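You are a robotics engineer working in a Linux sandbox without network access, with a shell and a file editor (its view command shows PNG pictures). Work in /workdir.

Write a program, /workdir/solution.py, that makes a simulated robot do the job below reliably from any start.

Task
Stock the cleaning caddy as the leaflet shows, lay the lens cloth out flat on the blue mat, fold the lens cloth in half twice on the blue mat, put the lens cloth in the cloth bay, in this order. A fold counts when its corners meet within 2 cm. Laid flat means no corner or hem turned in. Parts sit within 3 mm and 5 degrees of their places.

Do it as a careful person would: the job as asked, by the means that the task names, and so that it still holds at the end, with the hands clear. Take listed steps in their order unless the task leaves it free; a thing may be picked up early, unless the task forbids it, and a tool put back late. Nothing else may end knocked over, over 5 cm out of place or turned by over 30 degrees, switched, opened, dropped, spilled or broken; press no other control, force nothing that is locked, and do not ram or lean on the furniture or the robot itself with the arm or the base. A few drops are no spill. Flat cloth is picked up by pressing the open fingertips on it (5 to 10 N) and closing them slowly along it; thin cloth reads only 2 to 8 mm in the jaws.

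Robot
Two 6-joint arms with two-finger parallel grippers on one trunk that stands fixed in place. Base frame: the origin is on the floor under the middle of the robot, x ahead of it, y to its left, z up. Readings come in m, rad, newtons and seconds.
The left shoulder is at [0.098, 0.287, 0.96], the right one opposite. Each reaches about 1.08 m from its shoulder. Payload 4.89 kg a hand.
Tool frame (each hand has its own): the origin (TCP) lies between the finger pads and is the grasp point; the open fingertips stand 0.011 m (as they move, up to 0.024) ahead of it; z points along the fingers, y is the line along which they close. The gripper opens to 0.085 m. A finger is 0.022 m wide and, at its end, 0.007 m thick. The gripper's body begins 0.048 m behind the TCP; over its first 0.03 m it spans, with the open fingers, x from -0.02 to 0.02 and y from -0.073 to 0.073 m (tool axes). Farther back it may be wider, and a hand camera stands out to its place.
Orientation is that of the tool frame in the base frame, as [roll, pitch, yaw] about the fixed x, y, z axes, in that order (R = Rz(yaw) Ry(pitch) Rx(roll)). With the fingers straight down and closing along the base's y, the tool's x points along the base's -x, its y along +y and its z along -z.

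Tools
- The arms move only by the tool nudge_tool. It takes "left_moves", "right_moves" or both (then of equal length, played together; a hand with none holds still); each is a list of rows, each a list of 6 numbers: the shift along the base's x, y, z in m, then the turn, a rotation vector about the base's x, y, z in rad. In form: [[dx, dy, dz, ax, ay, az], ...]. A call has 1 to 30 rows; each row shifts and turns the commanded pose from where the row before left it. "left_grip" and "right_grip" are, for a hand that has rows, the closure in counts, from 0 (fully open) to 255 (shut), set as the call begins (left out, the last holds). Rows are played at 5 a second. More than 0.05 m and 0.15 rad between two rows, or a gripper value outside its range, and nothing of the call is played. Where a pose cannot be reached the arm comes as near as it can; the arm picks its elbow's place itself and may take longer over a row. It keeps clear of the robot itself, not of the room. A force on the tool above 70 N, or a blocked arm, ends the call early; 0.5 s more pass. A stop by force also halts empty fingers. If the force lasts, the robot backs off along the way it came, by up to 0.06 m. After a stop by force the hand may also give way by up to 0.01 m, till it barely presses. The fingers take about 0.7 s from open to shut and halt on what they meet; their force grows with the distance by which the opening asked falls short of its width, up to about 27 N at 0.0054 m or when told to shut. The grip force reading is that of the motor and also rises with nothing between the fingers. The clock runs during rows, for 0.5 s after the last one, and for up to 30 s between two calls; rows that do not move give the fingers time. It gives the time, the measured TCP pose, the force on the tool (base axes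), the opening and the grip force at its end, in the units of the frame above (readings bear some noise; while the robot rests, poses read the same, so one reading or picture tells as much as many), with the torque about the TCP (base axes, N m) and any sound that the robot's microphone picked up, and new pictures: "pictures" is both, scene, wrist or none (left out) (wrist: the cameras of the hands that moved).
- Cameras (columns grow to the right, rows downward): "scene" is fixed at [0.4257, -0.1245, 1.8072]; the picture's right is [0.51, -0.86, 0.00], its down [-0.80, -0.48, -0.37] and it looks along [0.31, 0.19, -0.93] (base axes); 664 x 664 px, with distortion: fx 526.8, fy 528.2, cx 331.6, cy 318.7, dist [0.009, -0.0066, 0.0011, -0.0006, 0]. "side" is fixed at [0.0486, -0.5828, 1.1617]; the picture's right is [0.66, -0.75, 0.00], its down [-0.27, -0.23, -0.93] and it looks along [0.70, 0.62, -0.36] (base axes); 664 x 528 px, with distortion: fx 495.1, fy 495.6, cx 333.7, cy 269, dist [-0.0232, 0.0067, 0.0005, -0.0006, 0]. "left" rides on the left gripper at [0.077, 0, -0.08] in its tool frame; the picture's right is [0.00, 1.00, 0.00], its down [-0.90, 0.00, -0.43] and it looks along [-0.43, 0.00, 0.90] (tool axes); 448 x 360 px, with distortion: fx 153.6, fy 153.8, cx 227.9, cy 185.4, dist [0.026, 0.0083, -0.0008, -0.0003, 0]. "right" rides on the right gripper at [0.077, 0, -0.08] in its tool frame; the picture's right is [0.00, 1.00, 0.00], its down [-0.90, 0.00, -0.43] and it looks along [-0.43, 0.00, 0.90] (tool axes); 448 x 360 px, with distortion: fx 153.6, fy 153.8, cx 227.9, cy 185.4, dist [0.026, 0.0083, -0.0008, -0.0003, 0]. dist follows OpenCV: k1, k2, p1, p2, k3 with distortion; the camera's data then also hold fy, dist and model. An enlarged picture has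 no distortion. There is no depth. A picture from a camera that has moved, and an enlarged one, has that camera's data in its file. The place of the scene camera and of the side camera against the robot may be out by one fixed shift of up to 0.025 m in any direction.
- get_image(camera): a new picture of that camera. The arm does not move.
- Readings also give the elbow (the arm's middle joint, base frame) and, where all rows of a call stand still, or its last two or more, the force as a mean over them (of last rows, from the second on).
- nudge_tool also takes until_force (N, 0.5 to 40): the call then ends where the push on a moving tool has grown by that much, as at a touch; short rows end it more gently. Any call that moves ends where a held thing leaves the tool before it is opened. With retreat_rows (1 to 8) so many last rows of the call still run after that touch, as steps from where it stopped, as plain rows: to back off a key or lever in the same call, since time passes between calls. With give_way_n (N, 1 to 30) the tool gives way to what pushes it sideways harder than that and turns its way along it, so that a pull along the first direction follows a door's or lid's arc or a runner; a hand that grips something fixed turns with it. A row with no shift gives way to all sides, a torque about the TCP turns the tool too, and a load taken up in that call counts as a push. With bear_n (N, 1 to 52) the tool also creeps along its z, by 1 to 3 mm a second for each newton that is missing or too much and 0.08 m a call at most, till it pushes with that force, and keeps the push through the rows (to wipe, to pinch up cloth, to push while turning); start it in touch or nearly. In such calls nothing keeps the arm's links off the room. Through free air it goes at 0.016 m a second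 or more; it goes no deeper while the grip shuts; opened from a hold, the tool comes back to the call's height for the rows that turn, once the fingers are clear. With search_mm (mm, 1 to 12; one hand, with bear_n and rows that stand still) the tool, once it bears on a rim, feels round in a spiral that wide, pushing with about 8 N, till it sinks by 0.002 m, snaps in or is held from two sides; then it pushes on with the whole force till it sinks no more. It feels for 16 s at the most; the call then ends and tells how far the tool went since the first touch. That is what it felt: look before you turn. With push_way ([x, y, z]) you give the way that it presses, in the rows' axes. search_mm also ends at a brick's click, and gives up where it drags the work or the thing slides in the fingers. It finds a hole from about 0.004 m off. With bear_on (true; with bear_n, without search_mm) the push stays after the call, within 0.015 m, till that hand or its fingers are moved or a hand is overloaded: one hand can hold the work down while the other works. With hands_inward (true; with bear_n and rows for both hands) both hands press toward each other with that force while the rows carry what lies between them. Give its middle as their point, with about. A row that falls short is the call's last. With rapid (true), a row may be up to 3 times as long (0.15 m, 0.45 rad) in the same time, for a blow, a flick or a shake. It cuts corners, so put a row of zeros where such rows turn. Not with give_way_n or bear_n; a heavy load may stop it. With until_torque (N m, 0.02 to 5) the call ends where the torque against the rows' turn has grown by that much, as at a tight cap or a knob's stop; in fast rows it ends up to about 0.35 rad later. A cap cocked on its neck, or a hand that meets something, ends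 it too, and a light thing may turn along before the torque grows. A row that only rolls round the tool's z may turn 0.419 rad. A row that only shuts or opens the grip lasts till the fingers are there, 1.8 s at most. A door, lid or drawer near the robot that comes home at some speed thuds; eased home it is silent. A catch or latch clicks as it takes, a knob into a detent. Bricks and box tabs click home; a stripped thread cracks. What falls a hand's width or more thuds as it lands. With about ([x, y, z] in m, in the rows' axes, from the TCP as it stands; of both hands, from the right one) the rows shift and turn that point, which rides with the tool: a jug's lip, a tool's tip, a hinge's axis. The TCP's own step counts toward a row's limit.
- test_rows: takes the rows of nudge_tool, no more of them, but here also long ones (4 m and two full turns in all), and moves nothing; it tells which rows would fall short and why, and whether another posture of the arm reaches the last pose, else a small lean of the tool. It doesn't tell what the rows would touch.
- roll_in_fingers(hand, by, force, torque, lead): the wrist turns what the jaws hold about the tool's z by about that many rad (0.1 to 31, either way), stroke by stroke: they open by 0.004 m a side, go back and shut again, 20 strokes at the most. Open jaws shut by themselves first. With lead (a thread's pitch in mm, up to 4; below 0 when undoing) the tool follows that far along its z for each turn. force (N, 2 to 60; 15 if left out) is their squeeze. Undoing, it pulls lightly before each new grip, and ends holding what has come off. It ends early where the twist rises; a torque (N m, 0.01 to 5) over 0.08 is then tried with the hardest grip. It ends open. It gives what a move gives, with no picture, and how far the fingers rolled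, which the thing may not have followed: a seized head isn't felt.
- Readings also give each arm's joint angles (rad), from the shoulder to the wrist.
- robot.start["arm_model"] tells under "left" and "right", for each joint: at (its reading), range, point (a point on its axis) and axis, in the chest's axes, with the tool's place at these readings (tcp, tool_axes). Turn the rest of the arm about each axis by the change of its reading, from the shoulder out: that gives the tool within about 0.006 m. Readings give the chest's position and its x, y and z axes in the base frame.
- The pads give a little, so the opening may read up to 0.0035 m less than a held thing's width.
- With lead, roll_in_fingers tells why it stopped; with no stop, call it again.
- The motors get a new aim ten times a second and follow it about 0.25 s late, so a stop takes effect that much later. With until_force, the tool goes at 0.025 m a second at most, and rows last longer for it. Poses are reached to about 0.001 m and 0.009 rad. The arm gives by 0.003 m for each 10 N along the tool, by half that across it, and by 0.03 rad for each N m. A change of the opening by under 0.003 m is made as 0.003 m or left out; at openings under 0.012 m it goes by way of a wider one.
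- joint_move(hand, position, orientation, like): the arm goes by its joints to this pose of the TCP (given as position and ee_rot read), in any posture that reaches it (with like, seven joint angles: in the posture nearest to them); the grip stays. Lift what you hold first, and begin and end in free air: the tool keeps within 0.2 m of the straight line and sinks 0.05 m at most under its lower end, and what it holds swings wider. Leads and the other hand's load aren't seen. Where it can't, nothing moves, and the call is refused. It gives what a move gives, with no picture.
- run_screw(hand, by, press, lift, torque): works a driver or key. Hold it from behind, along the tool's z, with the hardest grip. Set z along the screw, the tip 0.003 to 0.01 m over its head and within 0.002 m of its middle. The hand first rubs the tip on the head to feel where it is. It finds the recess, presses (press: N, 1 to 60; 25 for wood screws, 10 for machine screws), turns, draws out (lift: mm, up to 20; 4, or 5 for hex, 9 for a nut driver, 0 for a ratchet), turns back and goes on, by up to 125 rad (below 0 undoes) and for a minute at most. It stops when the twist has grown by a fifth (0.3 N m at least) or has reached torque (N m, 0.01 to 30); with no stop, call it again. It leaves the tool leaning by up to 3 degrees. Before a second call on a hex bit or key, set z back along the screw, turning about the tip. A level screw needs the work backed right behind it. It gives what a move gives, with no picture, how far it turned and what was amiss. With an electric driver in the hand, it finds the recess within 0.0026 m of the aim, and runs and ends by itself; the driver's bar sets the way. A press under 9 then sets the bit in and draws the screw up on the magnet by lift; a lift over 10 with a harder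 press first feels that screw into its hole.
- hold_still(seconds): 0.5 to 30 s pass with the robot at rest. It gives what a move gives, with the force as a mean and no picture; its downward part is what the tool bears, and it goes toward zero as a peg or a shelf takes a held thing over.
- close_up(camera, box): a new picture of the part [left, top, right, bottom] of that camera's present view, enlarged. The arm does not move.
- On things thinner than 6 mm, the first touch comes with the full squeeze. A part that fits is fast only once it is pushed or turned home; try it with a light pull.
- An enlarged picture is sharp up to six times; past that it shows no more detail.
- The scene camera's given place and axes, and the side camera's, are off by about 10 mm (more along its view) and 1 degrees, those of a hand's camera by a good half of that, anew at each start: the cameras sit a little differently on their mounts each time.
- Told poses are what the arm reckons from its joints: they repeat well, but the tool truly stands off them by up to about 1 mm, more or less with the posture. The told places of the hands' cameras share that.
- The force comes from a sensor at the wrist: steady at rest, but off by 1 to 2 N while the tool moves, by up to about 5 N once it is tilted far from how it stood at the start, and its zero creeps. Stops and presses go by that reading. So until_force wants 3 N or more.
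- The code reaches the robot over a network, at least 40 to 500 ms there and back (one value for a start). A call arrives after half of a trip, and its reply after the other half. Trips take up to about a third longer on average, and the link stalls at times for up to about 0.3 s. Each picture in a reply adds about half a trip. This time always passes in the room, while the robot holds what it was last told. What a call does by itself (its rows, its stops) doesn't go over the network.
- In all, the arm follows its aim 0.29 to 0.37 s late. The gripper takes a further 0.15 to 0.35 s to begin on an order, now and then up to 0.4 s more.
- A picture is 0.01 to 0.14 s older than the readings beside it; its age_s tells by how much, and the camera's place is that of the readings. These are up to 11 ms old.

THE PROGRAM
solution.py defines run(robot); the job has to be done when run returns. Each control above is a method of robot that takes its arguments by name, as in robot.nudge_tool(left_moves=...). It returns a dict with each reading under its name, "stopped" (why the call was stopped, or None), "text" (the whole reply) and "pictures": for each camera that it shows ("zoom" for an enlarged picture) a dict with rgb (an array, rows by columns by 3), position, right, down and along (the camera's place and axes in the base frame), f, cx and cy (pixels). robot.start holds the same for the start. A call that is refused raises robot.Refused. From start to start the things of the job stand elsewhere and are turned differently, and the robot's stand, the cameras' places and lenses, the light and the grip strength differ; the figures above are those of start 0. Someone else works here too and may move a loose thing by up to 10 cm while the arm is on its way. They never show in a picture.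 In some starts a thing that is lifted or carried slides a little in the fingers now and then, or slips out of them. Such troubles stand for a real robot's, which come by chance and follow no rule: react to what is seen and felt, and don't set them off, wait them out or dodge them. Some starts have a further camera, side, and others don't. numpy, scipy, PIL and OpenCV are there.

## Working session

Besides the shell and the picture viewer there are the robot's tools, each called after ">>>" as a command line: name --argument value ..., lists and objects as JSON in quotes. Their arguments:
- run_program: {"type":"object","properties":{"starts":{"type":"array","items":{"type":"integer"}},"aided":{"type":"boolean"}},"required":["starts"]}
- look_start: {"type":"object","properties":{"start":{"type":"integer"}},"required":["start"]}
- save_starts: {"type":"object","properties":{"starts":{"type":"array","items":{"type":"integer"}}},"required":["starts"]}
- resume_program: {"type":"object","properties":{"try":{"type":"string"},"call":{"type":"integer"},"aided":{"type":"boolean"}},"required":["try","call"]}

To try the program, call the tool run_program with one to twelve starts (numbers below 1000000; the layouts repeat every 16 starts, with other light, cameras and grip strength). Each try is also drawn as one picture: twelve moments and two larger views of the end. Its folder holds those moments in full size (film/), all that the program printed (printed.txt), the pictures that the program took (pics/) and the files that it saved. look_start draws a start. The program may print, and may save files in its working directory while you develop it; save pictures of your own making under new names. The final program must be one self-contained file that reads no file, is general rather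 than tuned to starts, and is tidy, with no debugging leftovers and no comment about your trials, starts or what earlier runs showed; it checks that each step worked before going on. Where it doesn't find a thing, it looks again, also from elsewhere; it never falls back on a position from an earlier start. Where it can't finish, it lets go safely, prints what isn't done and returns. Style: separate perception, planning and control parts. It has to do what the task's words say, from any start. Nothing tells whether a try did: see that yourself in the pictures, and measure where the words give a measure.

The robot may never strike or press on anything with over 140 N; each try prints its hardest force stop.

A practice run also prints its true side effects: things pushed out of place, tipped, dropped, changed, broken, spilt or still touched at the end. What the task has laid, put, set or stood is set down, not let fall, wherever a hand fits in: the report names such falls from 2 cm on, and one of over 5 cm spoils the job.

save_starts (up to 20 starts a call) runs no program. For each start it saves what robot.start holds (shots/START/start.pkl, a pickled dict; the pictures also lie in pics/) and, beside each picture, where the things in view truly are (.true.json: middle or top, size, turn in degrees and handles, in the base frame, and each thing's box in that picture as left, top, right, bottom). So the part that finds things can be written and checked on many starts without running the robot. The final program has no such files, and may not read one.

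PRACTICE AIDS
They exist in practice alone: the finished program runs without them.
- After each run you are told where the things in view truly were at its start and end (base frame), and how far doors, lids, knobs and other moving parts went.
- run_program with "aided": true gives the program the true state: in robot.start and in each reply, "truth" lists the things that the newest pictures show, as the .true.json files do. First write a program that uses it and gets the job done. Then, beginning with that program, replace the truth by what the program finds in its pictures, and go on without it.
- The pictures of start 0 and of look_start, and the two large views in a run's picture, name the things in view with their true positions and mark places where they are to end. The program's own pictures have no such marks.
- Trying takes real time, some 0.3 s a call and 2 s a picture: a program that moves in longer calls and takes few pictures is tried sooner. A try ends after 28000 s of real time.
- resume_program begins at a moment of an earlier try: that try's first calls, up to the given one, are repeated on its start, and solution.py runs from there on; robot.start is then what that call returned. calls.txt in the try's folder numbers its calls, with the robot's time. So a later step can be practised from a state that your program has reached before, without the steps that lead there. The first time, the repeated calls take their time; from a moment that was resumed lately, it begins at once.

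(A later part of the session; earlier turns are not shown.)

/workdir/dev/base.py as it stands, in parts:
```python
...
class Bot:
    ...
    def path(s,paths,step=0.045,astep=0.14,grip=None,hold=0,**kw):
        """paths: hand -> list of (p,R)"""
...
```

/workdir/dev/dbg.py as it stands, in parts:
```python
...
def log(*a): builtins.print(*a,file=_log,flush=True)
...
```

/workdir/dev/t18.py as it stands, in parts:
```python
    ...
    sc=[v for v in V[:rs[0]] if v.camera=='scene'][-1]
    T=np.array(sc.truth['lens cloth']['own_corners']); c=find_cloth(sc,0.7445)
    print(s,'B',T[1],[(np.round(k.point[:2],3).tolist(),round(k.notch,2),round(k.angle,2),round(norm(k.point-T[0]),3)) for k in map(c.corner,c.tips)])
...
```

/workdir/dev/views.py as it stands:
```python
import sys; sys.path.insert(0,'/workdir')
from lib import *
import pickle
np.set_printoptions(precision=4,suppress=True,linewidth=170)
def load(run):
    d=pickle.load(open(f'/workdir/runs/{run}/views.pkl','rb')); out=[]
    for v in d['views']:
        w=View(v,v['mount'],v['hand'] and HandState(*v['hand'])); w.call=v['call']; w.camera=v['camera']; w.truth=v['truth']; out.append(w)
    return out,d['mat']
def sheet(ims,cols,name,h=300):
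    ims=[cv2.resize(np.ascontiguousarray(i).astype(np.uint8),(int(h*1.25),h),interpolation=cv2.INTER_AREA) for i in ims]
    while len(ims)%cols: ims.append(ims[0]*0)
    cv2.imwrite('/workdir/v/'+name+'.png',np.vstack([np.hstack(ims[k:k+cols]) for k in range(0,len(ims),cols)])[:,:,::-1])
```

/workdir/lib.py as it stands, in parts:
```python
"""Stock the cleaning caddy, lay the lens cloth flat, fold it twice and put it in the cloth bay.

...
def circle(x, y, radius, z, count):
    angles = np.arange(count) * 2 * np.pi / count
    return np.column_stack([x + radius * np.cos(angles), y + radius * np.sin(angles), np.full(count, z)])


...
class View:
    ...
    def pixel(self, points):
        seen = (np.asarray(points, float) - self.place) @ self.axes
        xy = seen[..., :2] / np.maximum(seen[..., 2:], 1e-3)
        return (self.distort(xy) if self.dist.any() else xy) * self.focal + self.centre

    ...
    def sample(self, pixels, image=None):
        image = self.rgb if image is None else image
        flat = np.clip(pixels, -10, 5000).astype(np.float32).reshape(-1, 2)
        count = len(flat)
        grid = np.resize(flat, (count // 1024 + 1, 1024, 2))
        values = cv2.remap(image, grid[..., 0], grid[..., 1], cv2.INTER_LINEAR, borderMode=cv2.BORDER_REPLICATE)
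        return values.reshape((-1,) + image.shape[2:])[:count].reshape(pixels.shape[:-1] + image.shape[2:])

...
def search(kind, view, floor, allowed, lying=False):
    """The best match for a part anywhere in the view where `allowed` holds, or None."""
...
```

View /workdir/v/a.png

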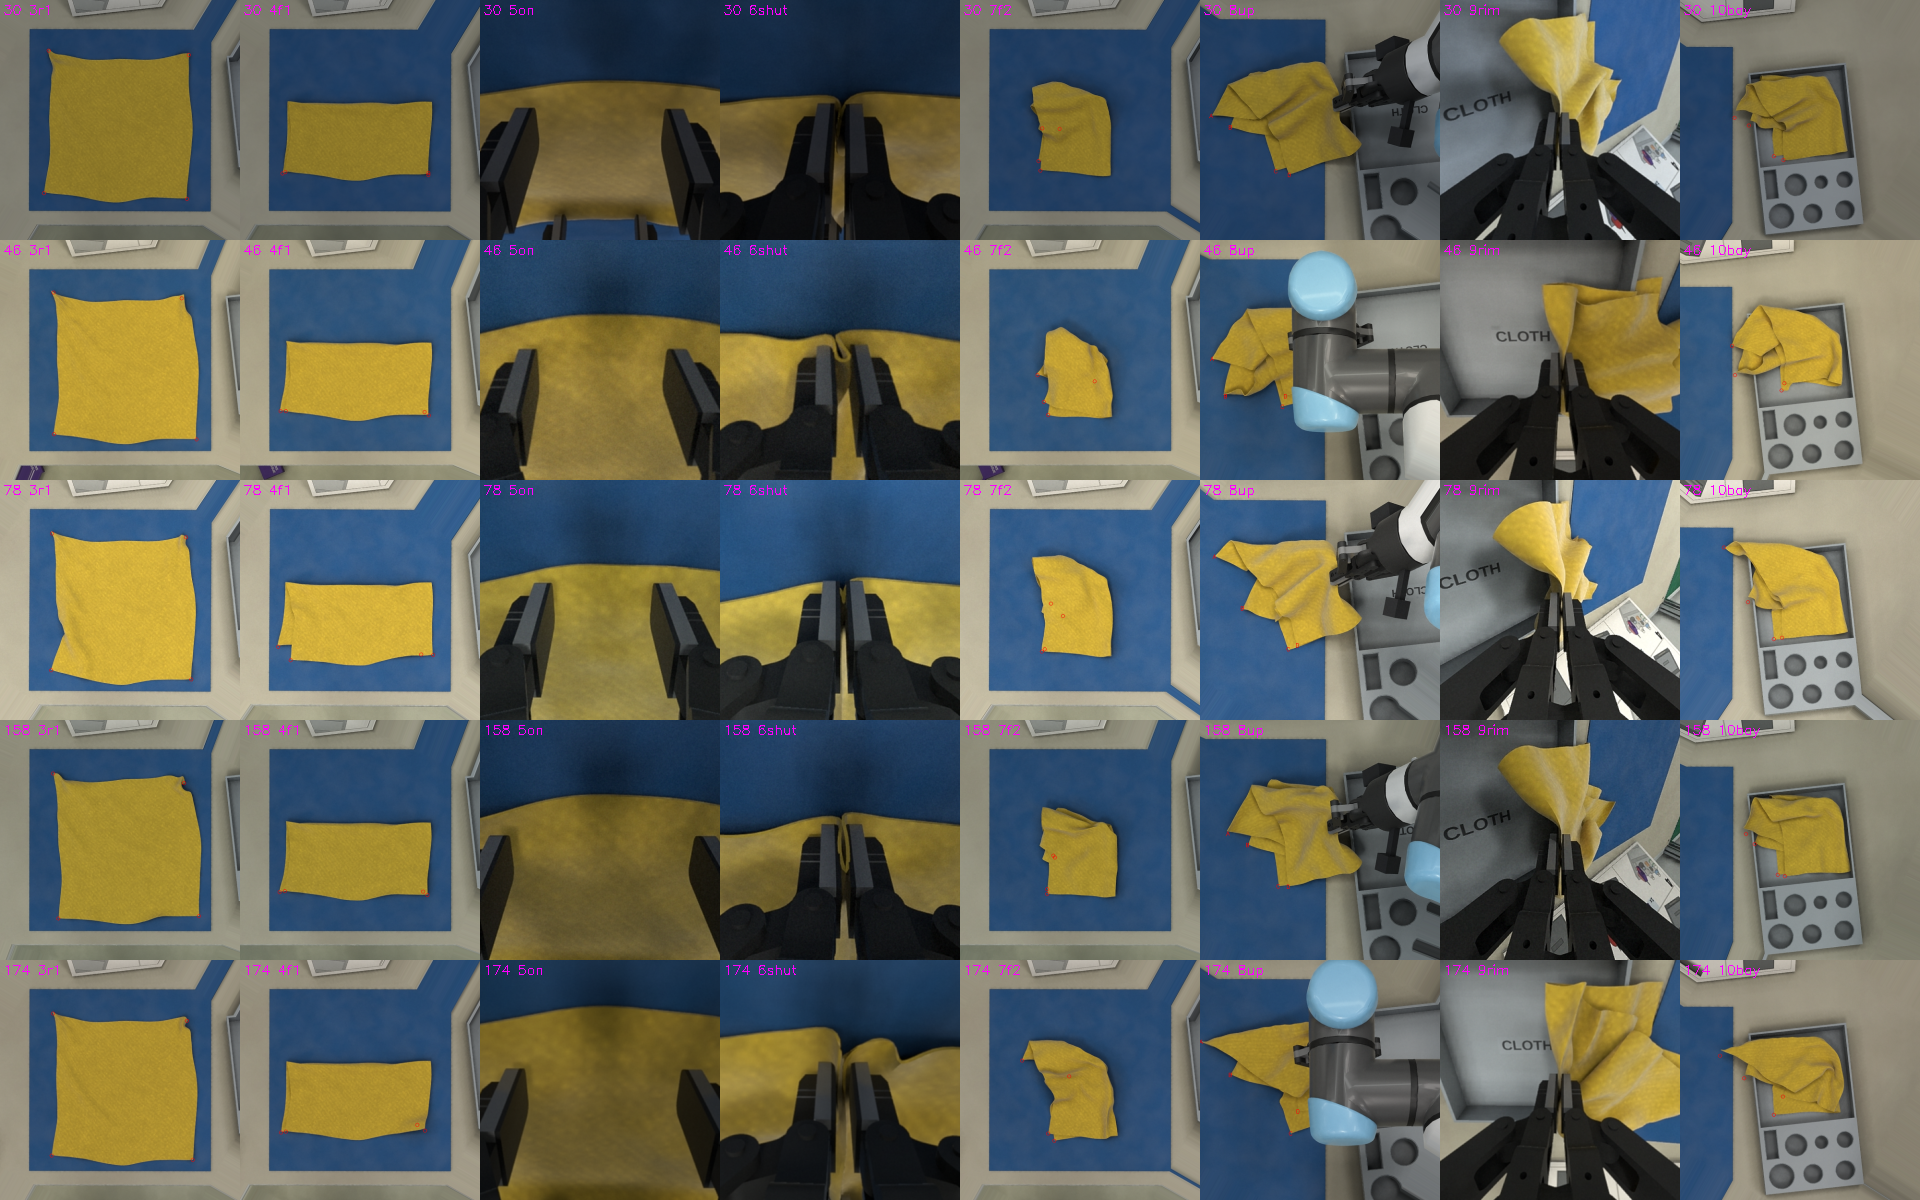

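```bash
cd /workdir && cat > dev/t20.py <<'E'
import sys; sys.path.insert(0,'dev')
from views import *
import re
def topview(v,P,rad,z=0.745,n=300):
    a=np.linspace(rad,-rad,n); X,Y=np.meshgrid(P[0]+a,P[1]+a,indexing='ij')
    return v.sample(v.pixel(np.stack([X,Y,X*0+z],-1))).astype(np.uint8)
rows=[[],[]]
for r in ['028_start14','028_start30','028_start62','028_start78','028_start17','028_start18','028_start12','029_start30','029_start46','029_start78','029_start158','029_start174']:
    V,mat=load(r); call=int(re.search(r'\[(\d+) \d+\] r1 cloth',open(f'runs/{r}/log.txt').read())[1]); v=[v for v in V if v.call==call][0]
    T=np.array(v.truth['lens cloth']['own_corners'])
    for j in (0,1):
        P=T[j]+[-0.03,-0.03 if j==0 else 0.02,0]; im=topview(v,P,0.06).copy(); cv2.circle(im,(int((P[1]+.06-T[j][1])*2500),int((P[0]+.06-T[j][0])*2500)),4,(255,0,0),1); cv2.putText(im,r[1:]+' %.3f'%T[j][2],(2,12),0,0.45,(255,0,255),1); rows[j].append(im)
im=np.vstack([np.hstack(rows[j][k:k+6]) for j in (1,0) for k in (0,6)]); cv2.imwrite('v/a.png',im[:,:,::-1])
E
python3 dev/t20.py
```

```text
(no output)
```

View /workdir/v/a.png

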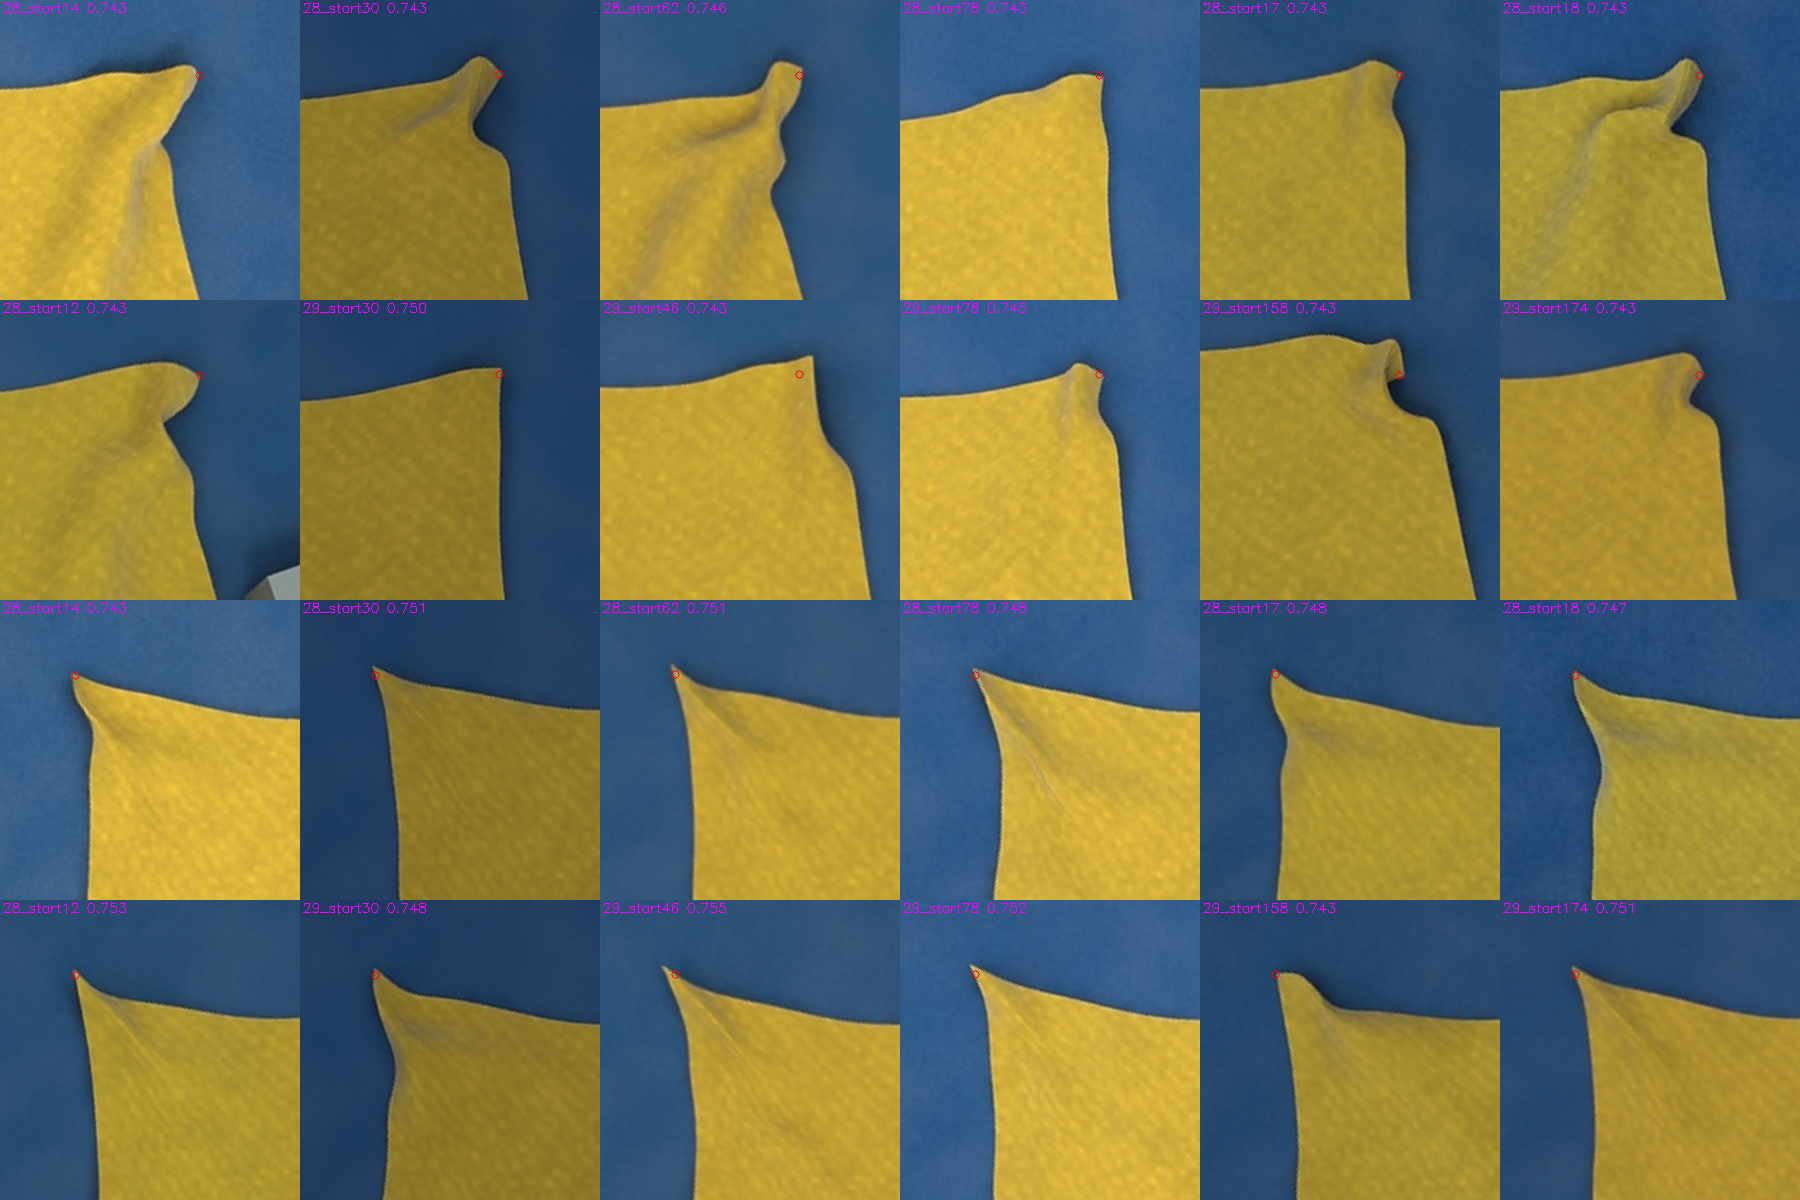

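```bash
cd /workdir && ls && wc -l src/*.py dev/*.py && cat build.sh
```

```text
build.sh
dev
lib.py
log.txt
m.py
mt.py
mw.py
pics
runs
shots
solution.py
src
start0
v
    15 src/a_head.py
    70 src/b_things.py
    68 src/c_geom.py
   207 src/d_view.py
    61 src/e_mat.py
   249 src/f_parts.py
    68 src/g_caddy.py
   138 src/h_cloth.py
   122 src/m_arm.py
   239 src/n_stock.py
   104 src/o_cloth.py
   105 src/s_control.py
   360 src/t_stock.py
   103 src/u_cloth.py
   313 dev/base.py
    40 dev/cb.py
    38 dev/cc.py
    43 dev/dbg.py
    19 dev/e1.py
    23 dev/e10.py
    25 dev/e11.py
     6 dev/e12.py
     6 dev/e13.py
     8 dev/e14.py
    14 dev/e15.py
    44 dev/e16.py
    23 dev/e17.py
    19 dev/e18.py
    94 dev/e19.py
    21 dev/e2.py
    53 dev/e20.py
    24 dev/e21.py
    40 dev/e22.py
    51 dev/e23.py
    24 dev/e24.py
    17 dev/e3.py
    18 dev/e4.py
    23 dev/e5.py
    21 dev/e6.py
    32 dev/e7.py
    17 dev/e8.py
    24 dev/e9.py
     7 dev/show1.py
    15 dev/t1.py
    17 dev/t10.py
    29 dev/t11.py
    14 dev/t12.py
    15 dev/t13.py
    14 dev/t14.py
     7 dev/t15.py
    11 dev/t16.py
    11 dev/t17.py
    11 dev/t18.py
     8 dev/t19.py
    12 dev/t2.py
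    13 dev/t20.py
    15 dev/t3.py
    10 dev/t4.py
    10 dev/t5.py
    11 dev/t6.py
    23 dev/t7.py
    16 dev/t8.py
    22 dev/t9.py
    13 dev/views.py
  3293 total
#!/bin/bash
# build.sh [extra dev files]: concatenates src and the extras
cd /workdir; cat src/*.py > lib.py; cat lib.py "$@" > solution.py
```

```bash
cd /workdir && cat src/a_head.py src/b_things.py src/m_arm.py src/s_control.py
```

```text
"""Stock the cleaning caddy, lay the lens cloth flat, fold it twice and put it in the cloth bay.

The file has five parts: the things of the job, geometry, perception, planning, and control with the job's steps.
"""
from dataclasses import dataclass, field, replace
from functools import cache, cached_property, partial
from itertools import product

import cv2
import numpy as np
from scipy.ndimage import maximum_filter1d, uniform_filter1d
from scipy.optimize import least_squares
from scipy.sparse import csgraph, csr_matrix
from scipy.spatial.transform import Rotation

# ---------------------------------------------------------------- the robot and the things of the job

HANDS = ("left", "right")
SIDE = {"left": 1, "right": -1}
UPPER_ARM, FOREARM = 0.425, 0.392
STROKE = 0.085          # the widest opening of the jaws
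FINGER = 0.022          # a finger's width
TIP = 0.023             # the shut fingertips, ahead of the TCP
PAD_END = 0.0095        # the end of an open pad's face, ahead of the TCP
MOUNT_ERROR = {"scene": [0.015, 0.015, 0.02] + [0.015] * 3,
               "left": [0.005] * 3 + [0.008] * 3,
               "right": [0.005] * 3 + [0.008] * 3}

BENCH_HEIGHT = 0.74     # a first guess; the height that counts is measured
MAT = 0.38
MAT_THICKNESS = 0.002
LEAFLET = [(x, y, 0.3) for x in (0.235, 0.4) for y in (-0.3, 0.3)]    # its room behind the mat
CLOTH = 0.30
CLOTH_THICKNESS = 0.0025

CADDY = (0.20, 0.33)    # its own y runs from the cloth bay to the wells
CADDY_HEIGHT = 0.030
BAY = (0.192, 0.1895)
BAY_MIDDLE = -0.0663
BAY_FLOOR = 0.004
WELL_DEPTH = 0.025


@dataclass(frozen=True)
class Kind:
    """A part for the caddy. Its shape is a stack of convex pieces, each a colour and rings of (height, radius)."""
    name: str
    well: tuple             # its place in the caddy's frame, as the leaflet shows it
    pieces: tuple
    grip_height: float      # of the fingertips over its foot
    grip_width: float
    length: float = 0.0     # of a box, along its own y; the radii are then half its thickness

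    @property
    def height(self):
        return self.pieces[-1][1][-1][0]

    @property
    def radius(self):
        return max(radius for _, rings in self.pieces for _, radius in rings)


def bottle(colour):
    return ((colour, ((0, 0.018), (0.029, 0.018))), ("white", ((0.029, 0.018), (0.060, 0.018))),
            (colour, ((0.060, 0.018), (0.064, 0.018), (0.075, 0.010))), ("white", ((0.075, 0.010), (0.091, 0.0097))))


KINDS = (   # in the leaflet's order
    Kind("air blower", (0.064, 0.131), (
        ("red", ((0.006, 0.018), (0.015, 0.022), (0.028, 0.024), (0.048, 0.024), (0.060, 0.0225), (0.074, 0.0155),
                 (0.0835, 0.006))), ("black", ((0.0835, 0.004), (0.122, 0.0015)))), 0.086, 0.007),
    Kind("rinse bottle", (0.0, 0.133), bottle("white"), 0.036, 0.036),
    Kind("lens cleaner bottle", (-0.066, 0.133), bottle("blue"), 0.036, 0.036),
    Kind("loupe", (0.028, 0.071), (
        ("black", ((0, 0.021), (0.030, 0.021), (0.038, 0.016))), ("black", ((0.038, 0.016), (0.0545, 0.0158))),
        ("glass", ((0.0545, 0.0115), (0.055, 0.0115)))), 0.036, 0.032),
    Kind("lens brush", (-0.024, 0.071), (
        ("orange", ((0, 0.012), (0.051, 0.012), (0.060, 0.009))), ("metal", ((0.060, 0.009), (0.070, 0.009))),
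        ("grey", ((0.070, 0.009), (0.088, 0.012), (0.094, 0.0105)))), 0.034, 0.024),
    Kind("swab tube", (-0.072, 0.071), (
        ("green", ((0, 0.015), (0.030, 0.015))), ("white", ((0.030, 0.015), (0.062, 0.015))),
        ("green", ((0.062, 0.015), (0.070, 0.015))), ("white", ((0.070, 0.0155), (0.084, 0.0153)))), 0.046, 0.031),
    Kind("lens tissue pack", (0.0783, 0.0645), (("purple", ((0, 0.011), (0.072, 0.011))),), 0.040, 0.022, 0.056),
)


# ---------------------------------------------------------------- planning: poses and reach

FINGERS_DOWN = np.diag([-1.0, 1.0, -1.0])


@dataclass
class Pose:
    """A hand's pose: fingers down, turned by yaw (0: closing along y, camera toward the robot), then leant."""
    position: np.ndarray
    yaw: float
    lean: np.ndarray = field(default_factory=lambda: np.zeros(3))

    @property
    def axes(self):
        return turn(self.lean) @ about_z(self.yaw) @ FINGERS_DOWN

    @property
    def tip(self):
        return self.position + TIP * self.axes[:, 2]

    def shifted(self, shift):
        return Pose(self.position + shift, self.yaw, self.lean)

    def raised(self, height):
        return self.shifted(UP * height)

    def toward(self, other, share):
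        return Pose(self.position + share * (other.position - self.position),
                    self.yaw + share * (other.yaw - self.yaw), self.lean + share * (other.lean - self.lean))


def leaning(direction, angle):
    """The lean that tips the hand's body toward a direction."""
    return np.cross(UP, unit(direction)) * angle


def arm_root(hand):
    return np.array([0.06, 0.42 * SIDE[hand], 0.96])


def arm_bearing(hand, point):
    """The direction of the arm's plane when its wrist stands over the point."""
    way = (np.asarray(point)[:2] - arm_root(hand)[:2])
    return bearing(way) + SIDE[hand] * np.arcsin(min(1.0, 0.134 / norm(way)))


def usable_yaw(hand, point, yaw):
    """The same turn of the hand, counted from the middle of the wrist's range."""
    middle = arm_bearing(hand, point)
    return middle + wrap(yaw - middle)


def wrist_joints(hand, pose):
    """The forearm's end, the two wrist joints after it, and the direction of the arm's plane."""
    fingers = pose.axes[:, 2]
    second = pose.position - 0.242 * fingers
    plane = heading(arm_bearing(hand, second))
    across = np.cross(UP, plane)
    first = second - 0.1 * unit(np.cross(fingers, across))
    return first + 0.134 * SIDE[hand] * across, first, second, plane


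def stretch(hand, pose):
    """How far the arm is stretched in a pose: 1 with a straight elbow."""
    return norm(wrist_joints(hand, pose)[0] - arm_root(hand)) / (UPPER_ARM + FOREARM)


def arm_balls(hand, pose):
    """Middles and radii of balls that fill the arm from the elbow to the fingers."""
    end, first, second, plane = wrist_joints(hand, pose)
    way = end - arm_root(hand)
    length = norm(way)
    along = min(UPPER_ARM, (UPPER_ARM ** 2 - FOREARM ** 2 + length ** 2) / (2 * length))
    elbow = arm_root(hand) + unit(way) * along + np.cross(unit(way), np.cross(UP, plane)) * np.sqrt(UPPER_ARM ** 2 - along ** 2)
    x, y, z = pose.axes.T
    links = ((elbow, end, 0.05), (end, first + 0.1 * (first - end), 0.05), (first, second + 0.2 * (second - first), 0.05),
             (second, pose.position - 0.1 * z, 0.045), (pose.position - 0.07 * z - 0.05 * y, pose.position - 0.07 * z + 0.05 * y, 0.025),
             (pose.position - 0.08 * z, pose.position - 0.08 * z + 0.08 * x, 0.03))
    return np.vstack([np.linspace(a, b, 6) for a, b, _ in links]), np.repeat([radius for _, _, radius in links], 6)


def arms_apart(poses):
    """The gap between the two arms in these poses."""
    (left, left_radii), (right, right_radii) = (arm_balls(hand, poses[hand]) for hand in HANDS)
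    return (norm(left[:, None] - right) - left_radii[:, None] - right_radii).min()


def overwound(hand, pose):
    """How far a pose's yaw lies beyond the wrist's range."""
    roll = pose.yaw - bearing(wrist_joints(hand, pose)[3])
    return roll - np.clip(roll, -2.98, 2.98)


def in_reach(hand, pose):
    return stretch(hand, pose) < 0.975 and not overwound(hand, pose)


def tips_at(hand, tip, yaw, lean=(0.0, 0.0, 0.0), level=False):
    """The pose with the shut fingertips at a point, leant back only as far as the arm's reach demands.

    With `level` the added lean keeps both fingertips at one height.
    """
    back = arm_bearing(hand, tip)
    if level:
        back += wrap(yaw - back, np.pi / 2)
    for angle in np.arange(0, 1.45, 0.02):
        pose = Pose(np.asarray(tip, float), yaw, np.asarray(lean, float) + leaning(-heading(back), angle))
        pose = pose.shifted(-TIP * pose.axes[:, 2])
        if stretch(hand, pose) < 0.975:
            break
    return pose


def tip_setback(opening):
    """How far the fingertips stand behind their shut place at this opening."""
    return 0.011 * (opening / STROKE) ** 2.7


def parked(hand):
    return Pose(np.array([0.42, 0.5 * SIDE[hand], 1.05]), 0.0)


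# ---------------------------------------------------------------- control: hands and cameras

class Trouble(Exception):
    """A step that did not work and cannot be put right."""


class Body:
    """The robot's hands and cameras, with their newest readings."""

    def __init__(self, robot):
        self.robot = robot
        self.readings = dict(robot.start)
        self.mounts = {camera: np.zeros(6) for camera in MOUNT_ERROR}
        self.first_views = {camera: self.view(camera) for camera in self.mounts}

    def note(self, reply):
        self.readings.update({key: value for key, value in reply.items() if key.startswith(HANDS)})
        return reply

    def state(self, hand):
        axes = Rotation.from_euler("xyz", self.readings[hand + "_ee_rot"]).as_matrix()
        return HandState(np.array(self.readings[hand + "_position"], float), axes, self.opening(hand))

    def pose(self, hand):
        state = self.state(hand)
        across = np.cross(-UP, state.axes[:, 2])
        lean = unit(across) * np.arctan2(norm(across), -state.axes[2, 2])
        yaw = bearing(-(turn(-lean) @ state.axes)[:, 0])
        return Pose(state.position, usable_yaw(hand, state.position, yaw), lean)

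    def tip(self, hand):
        return self.pose(hand).tip

    def opening(self, hand):
        return self.readings[hand + "_opening"]

    def force(self, hand):
        return np.array(self.readings[hand + "_force"], float)

    def view(self, camera, point=None, radius=None):
        """A new picture; with a point, an enlarged one of what lies within the radius round it."""
        hand = self.state(camera) if camera in HANDS else None
        if point is None:
            picture = self.robot.get_image(camera=camera)["pictures"][camera]
        else:
            first = self.first_views[camera]
            if hand:
                point = first.hand.position + first.hand.axes @ hand.axes.T @ (point - hand.position)
            picture = self.robot.close_up(camera=camera, box=first.box(point, radius))["pictures"]["zoom"]
        return View(picture, self.mounts[camera], hand)

    def play(self, rows, openings=None, **options):
        """Play rows for one hand or both; gives the reason if they were stopped."""
        grips = {hand + "_grip": int(np.clip(round(255 * (1 - opening / STROKE)), 0, 255))
                 for hand, opening in (openings or {}).items()}
        for first in range(0, max(map(len, rows.values())), 30):
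            moves = {hand + "_moves": np.asarray(part[first:first + 30], float).tolist() for hand, part in rows.items()}
            reply = self.note(self.robot.nudge_tool(**moves, **grips, **options))
            if reply["stopped"]:
                return reply["stopped"]
        return None

    def rows_for(self, ways, step, spin):
        """Rows that take each hand through its list of poses, the hands in time with each other."""
        rows = {hand: [] for hand in ways}
        now = {hand: self.pose(hand) for hand in ways}
        for poses in zip(*ways.values()):
            goal = dict(zip(ways, poses))
            count = int(max(max(norm(goal[h].position - now[h].position) / step,
                                np.hypot(goal[h].yaw - now[h].yaw, norm(goal[h].lean - now[h].lean)) / spin)
                            for h in ways)) + 1
            for hand in ways:
                between = [now[hand].toward(goal[hand], k / count) for k in range(count + 1)]
                rows[hand] += [np.r_[b.position - a.position, Rotation.from_matrix(b.axes @ a.axes.T).as_rotvec()]
                               for a, b in zip(between, between[1:])]
            now = goal
        return rows

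    def move(self, ways, openings=None, step=0.045, spin=0.14, rest=0, **options):
        """Take the hands through their poses; gives the reason if they did not get there."""
        rows = self.rows_for(ways, step, spin)
        stopped = self.play({hand: part + [np.zeros(6)] * rest for hand, part in rows.items()}, openings, **options)
        if not stopped and any(norm(self.pose(hand).position - ways[hand][-1].position) > 0.015 for hand in ways):
            return "the arm fell short"
        return stopped

    def shift(self, shifts, count, openings=None, **options):
        rows = {hand: [np.r_[np.asarray(shift, float) / count, 0, 0, 0]] * count for hand, shift in shifts.items()}
        return self.play(rows, openings, **options)

    def stay(self, hands, count=1, openings=None, **options):
        return self.shift({hand: np.zeros(3) for hand in hands}, count, openings, **options)

    def jaws(self, openings):
        return self.stay(openings, 1, openings)

    def park(self, hands=HANDS):
        """Up, and back to where the arms hide nothing from the scene camera."""
        ways = {}
        for hand in hands:
            now = self.pose(hand)
            ways[hand] = [tips_at(hand, at(now.tip, max(now.tip[2], 0.93)), now.yaw, now.lean), parked(hand)]
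        return self.move(ways)
```

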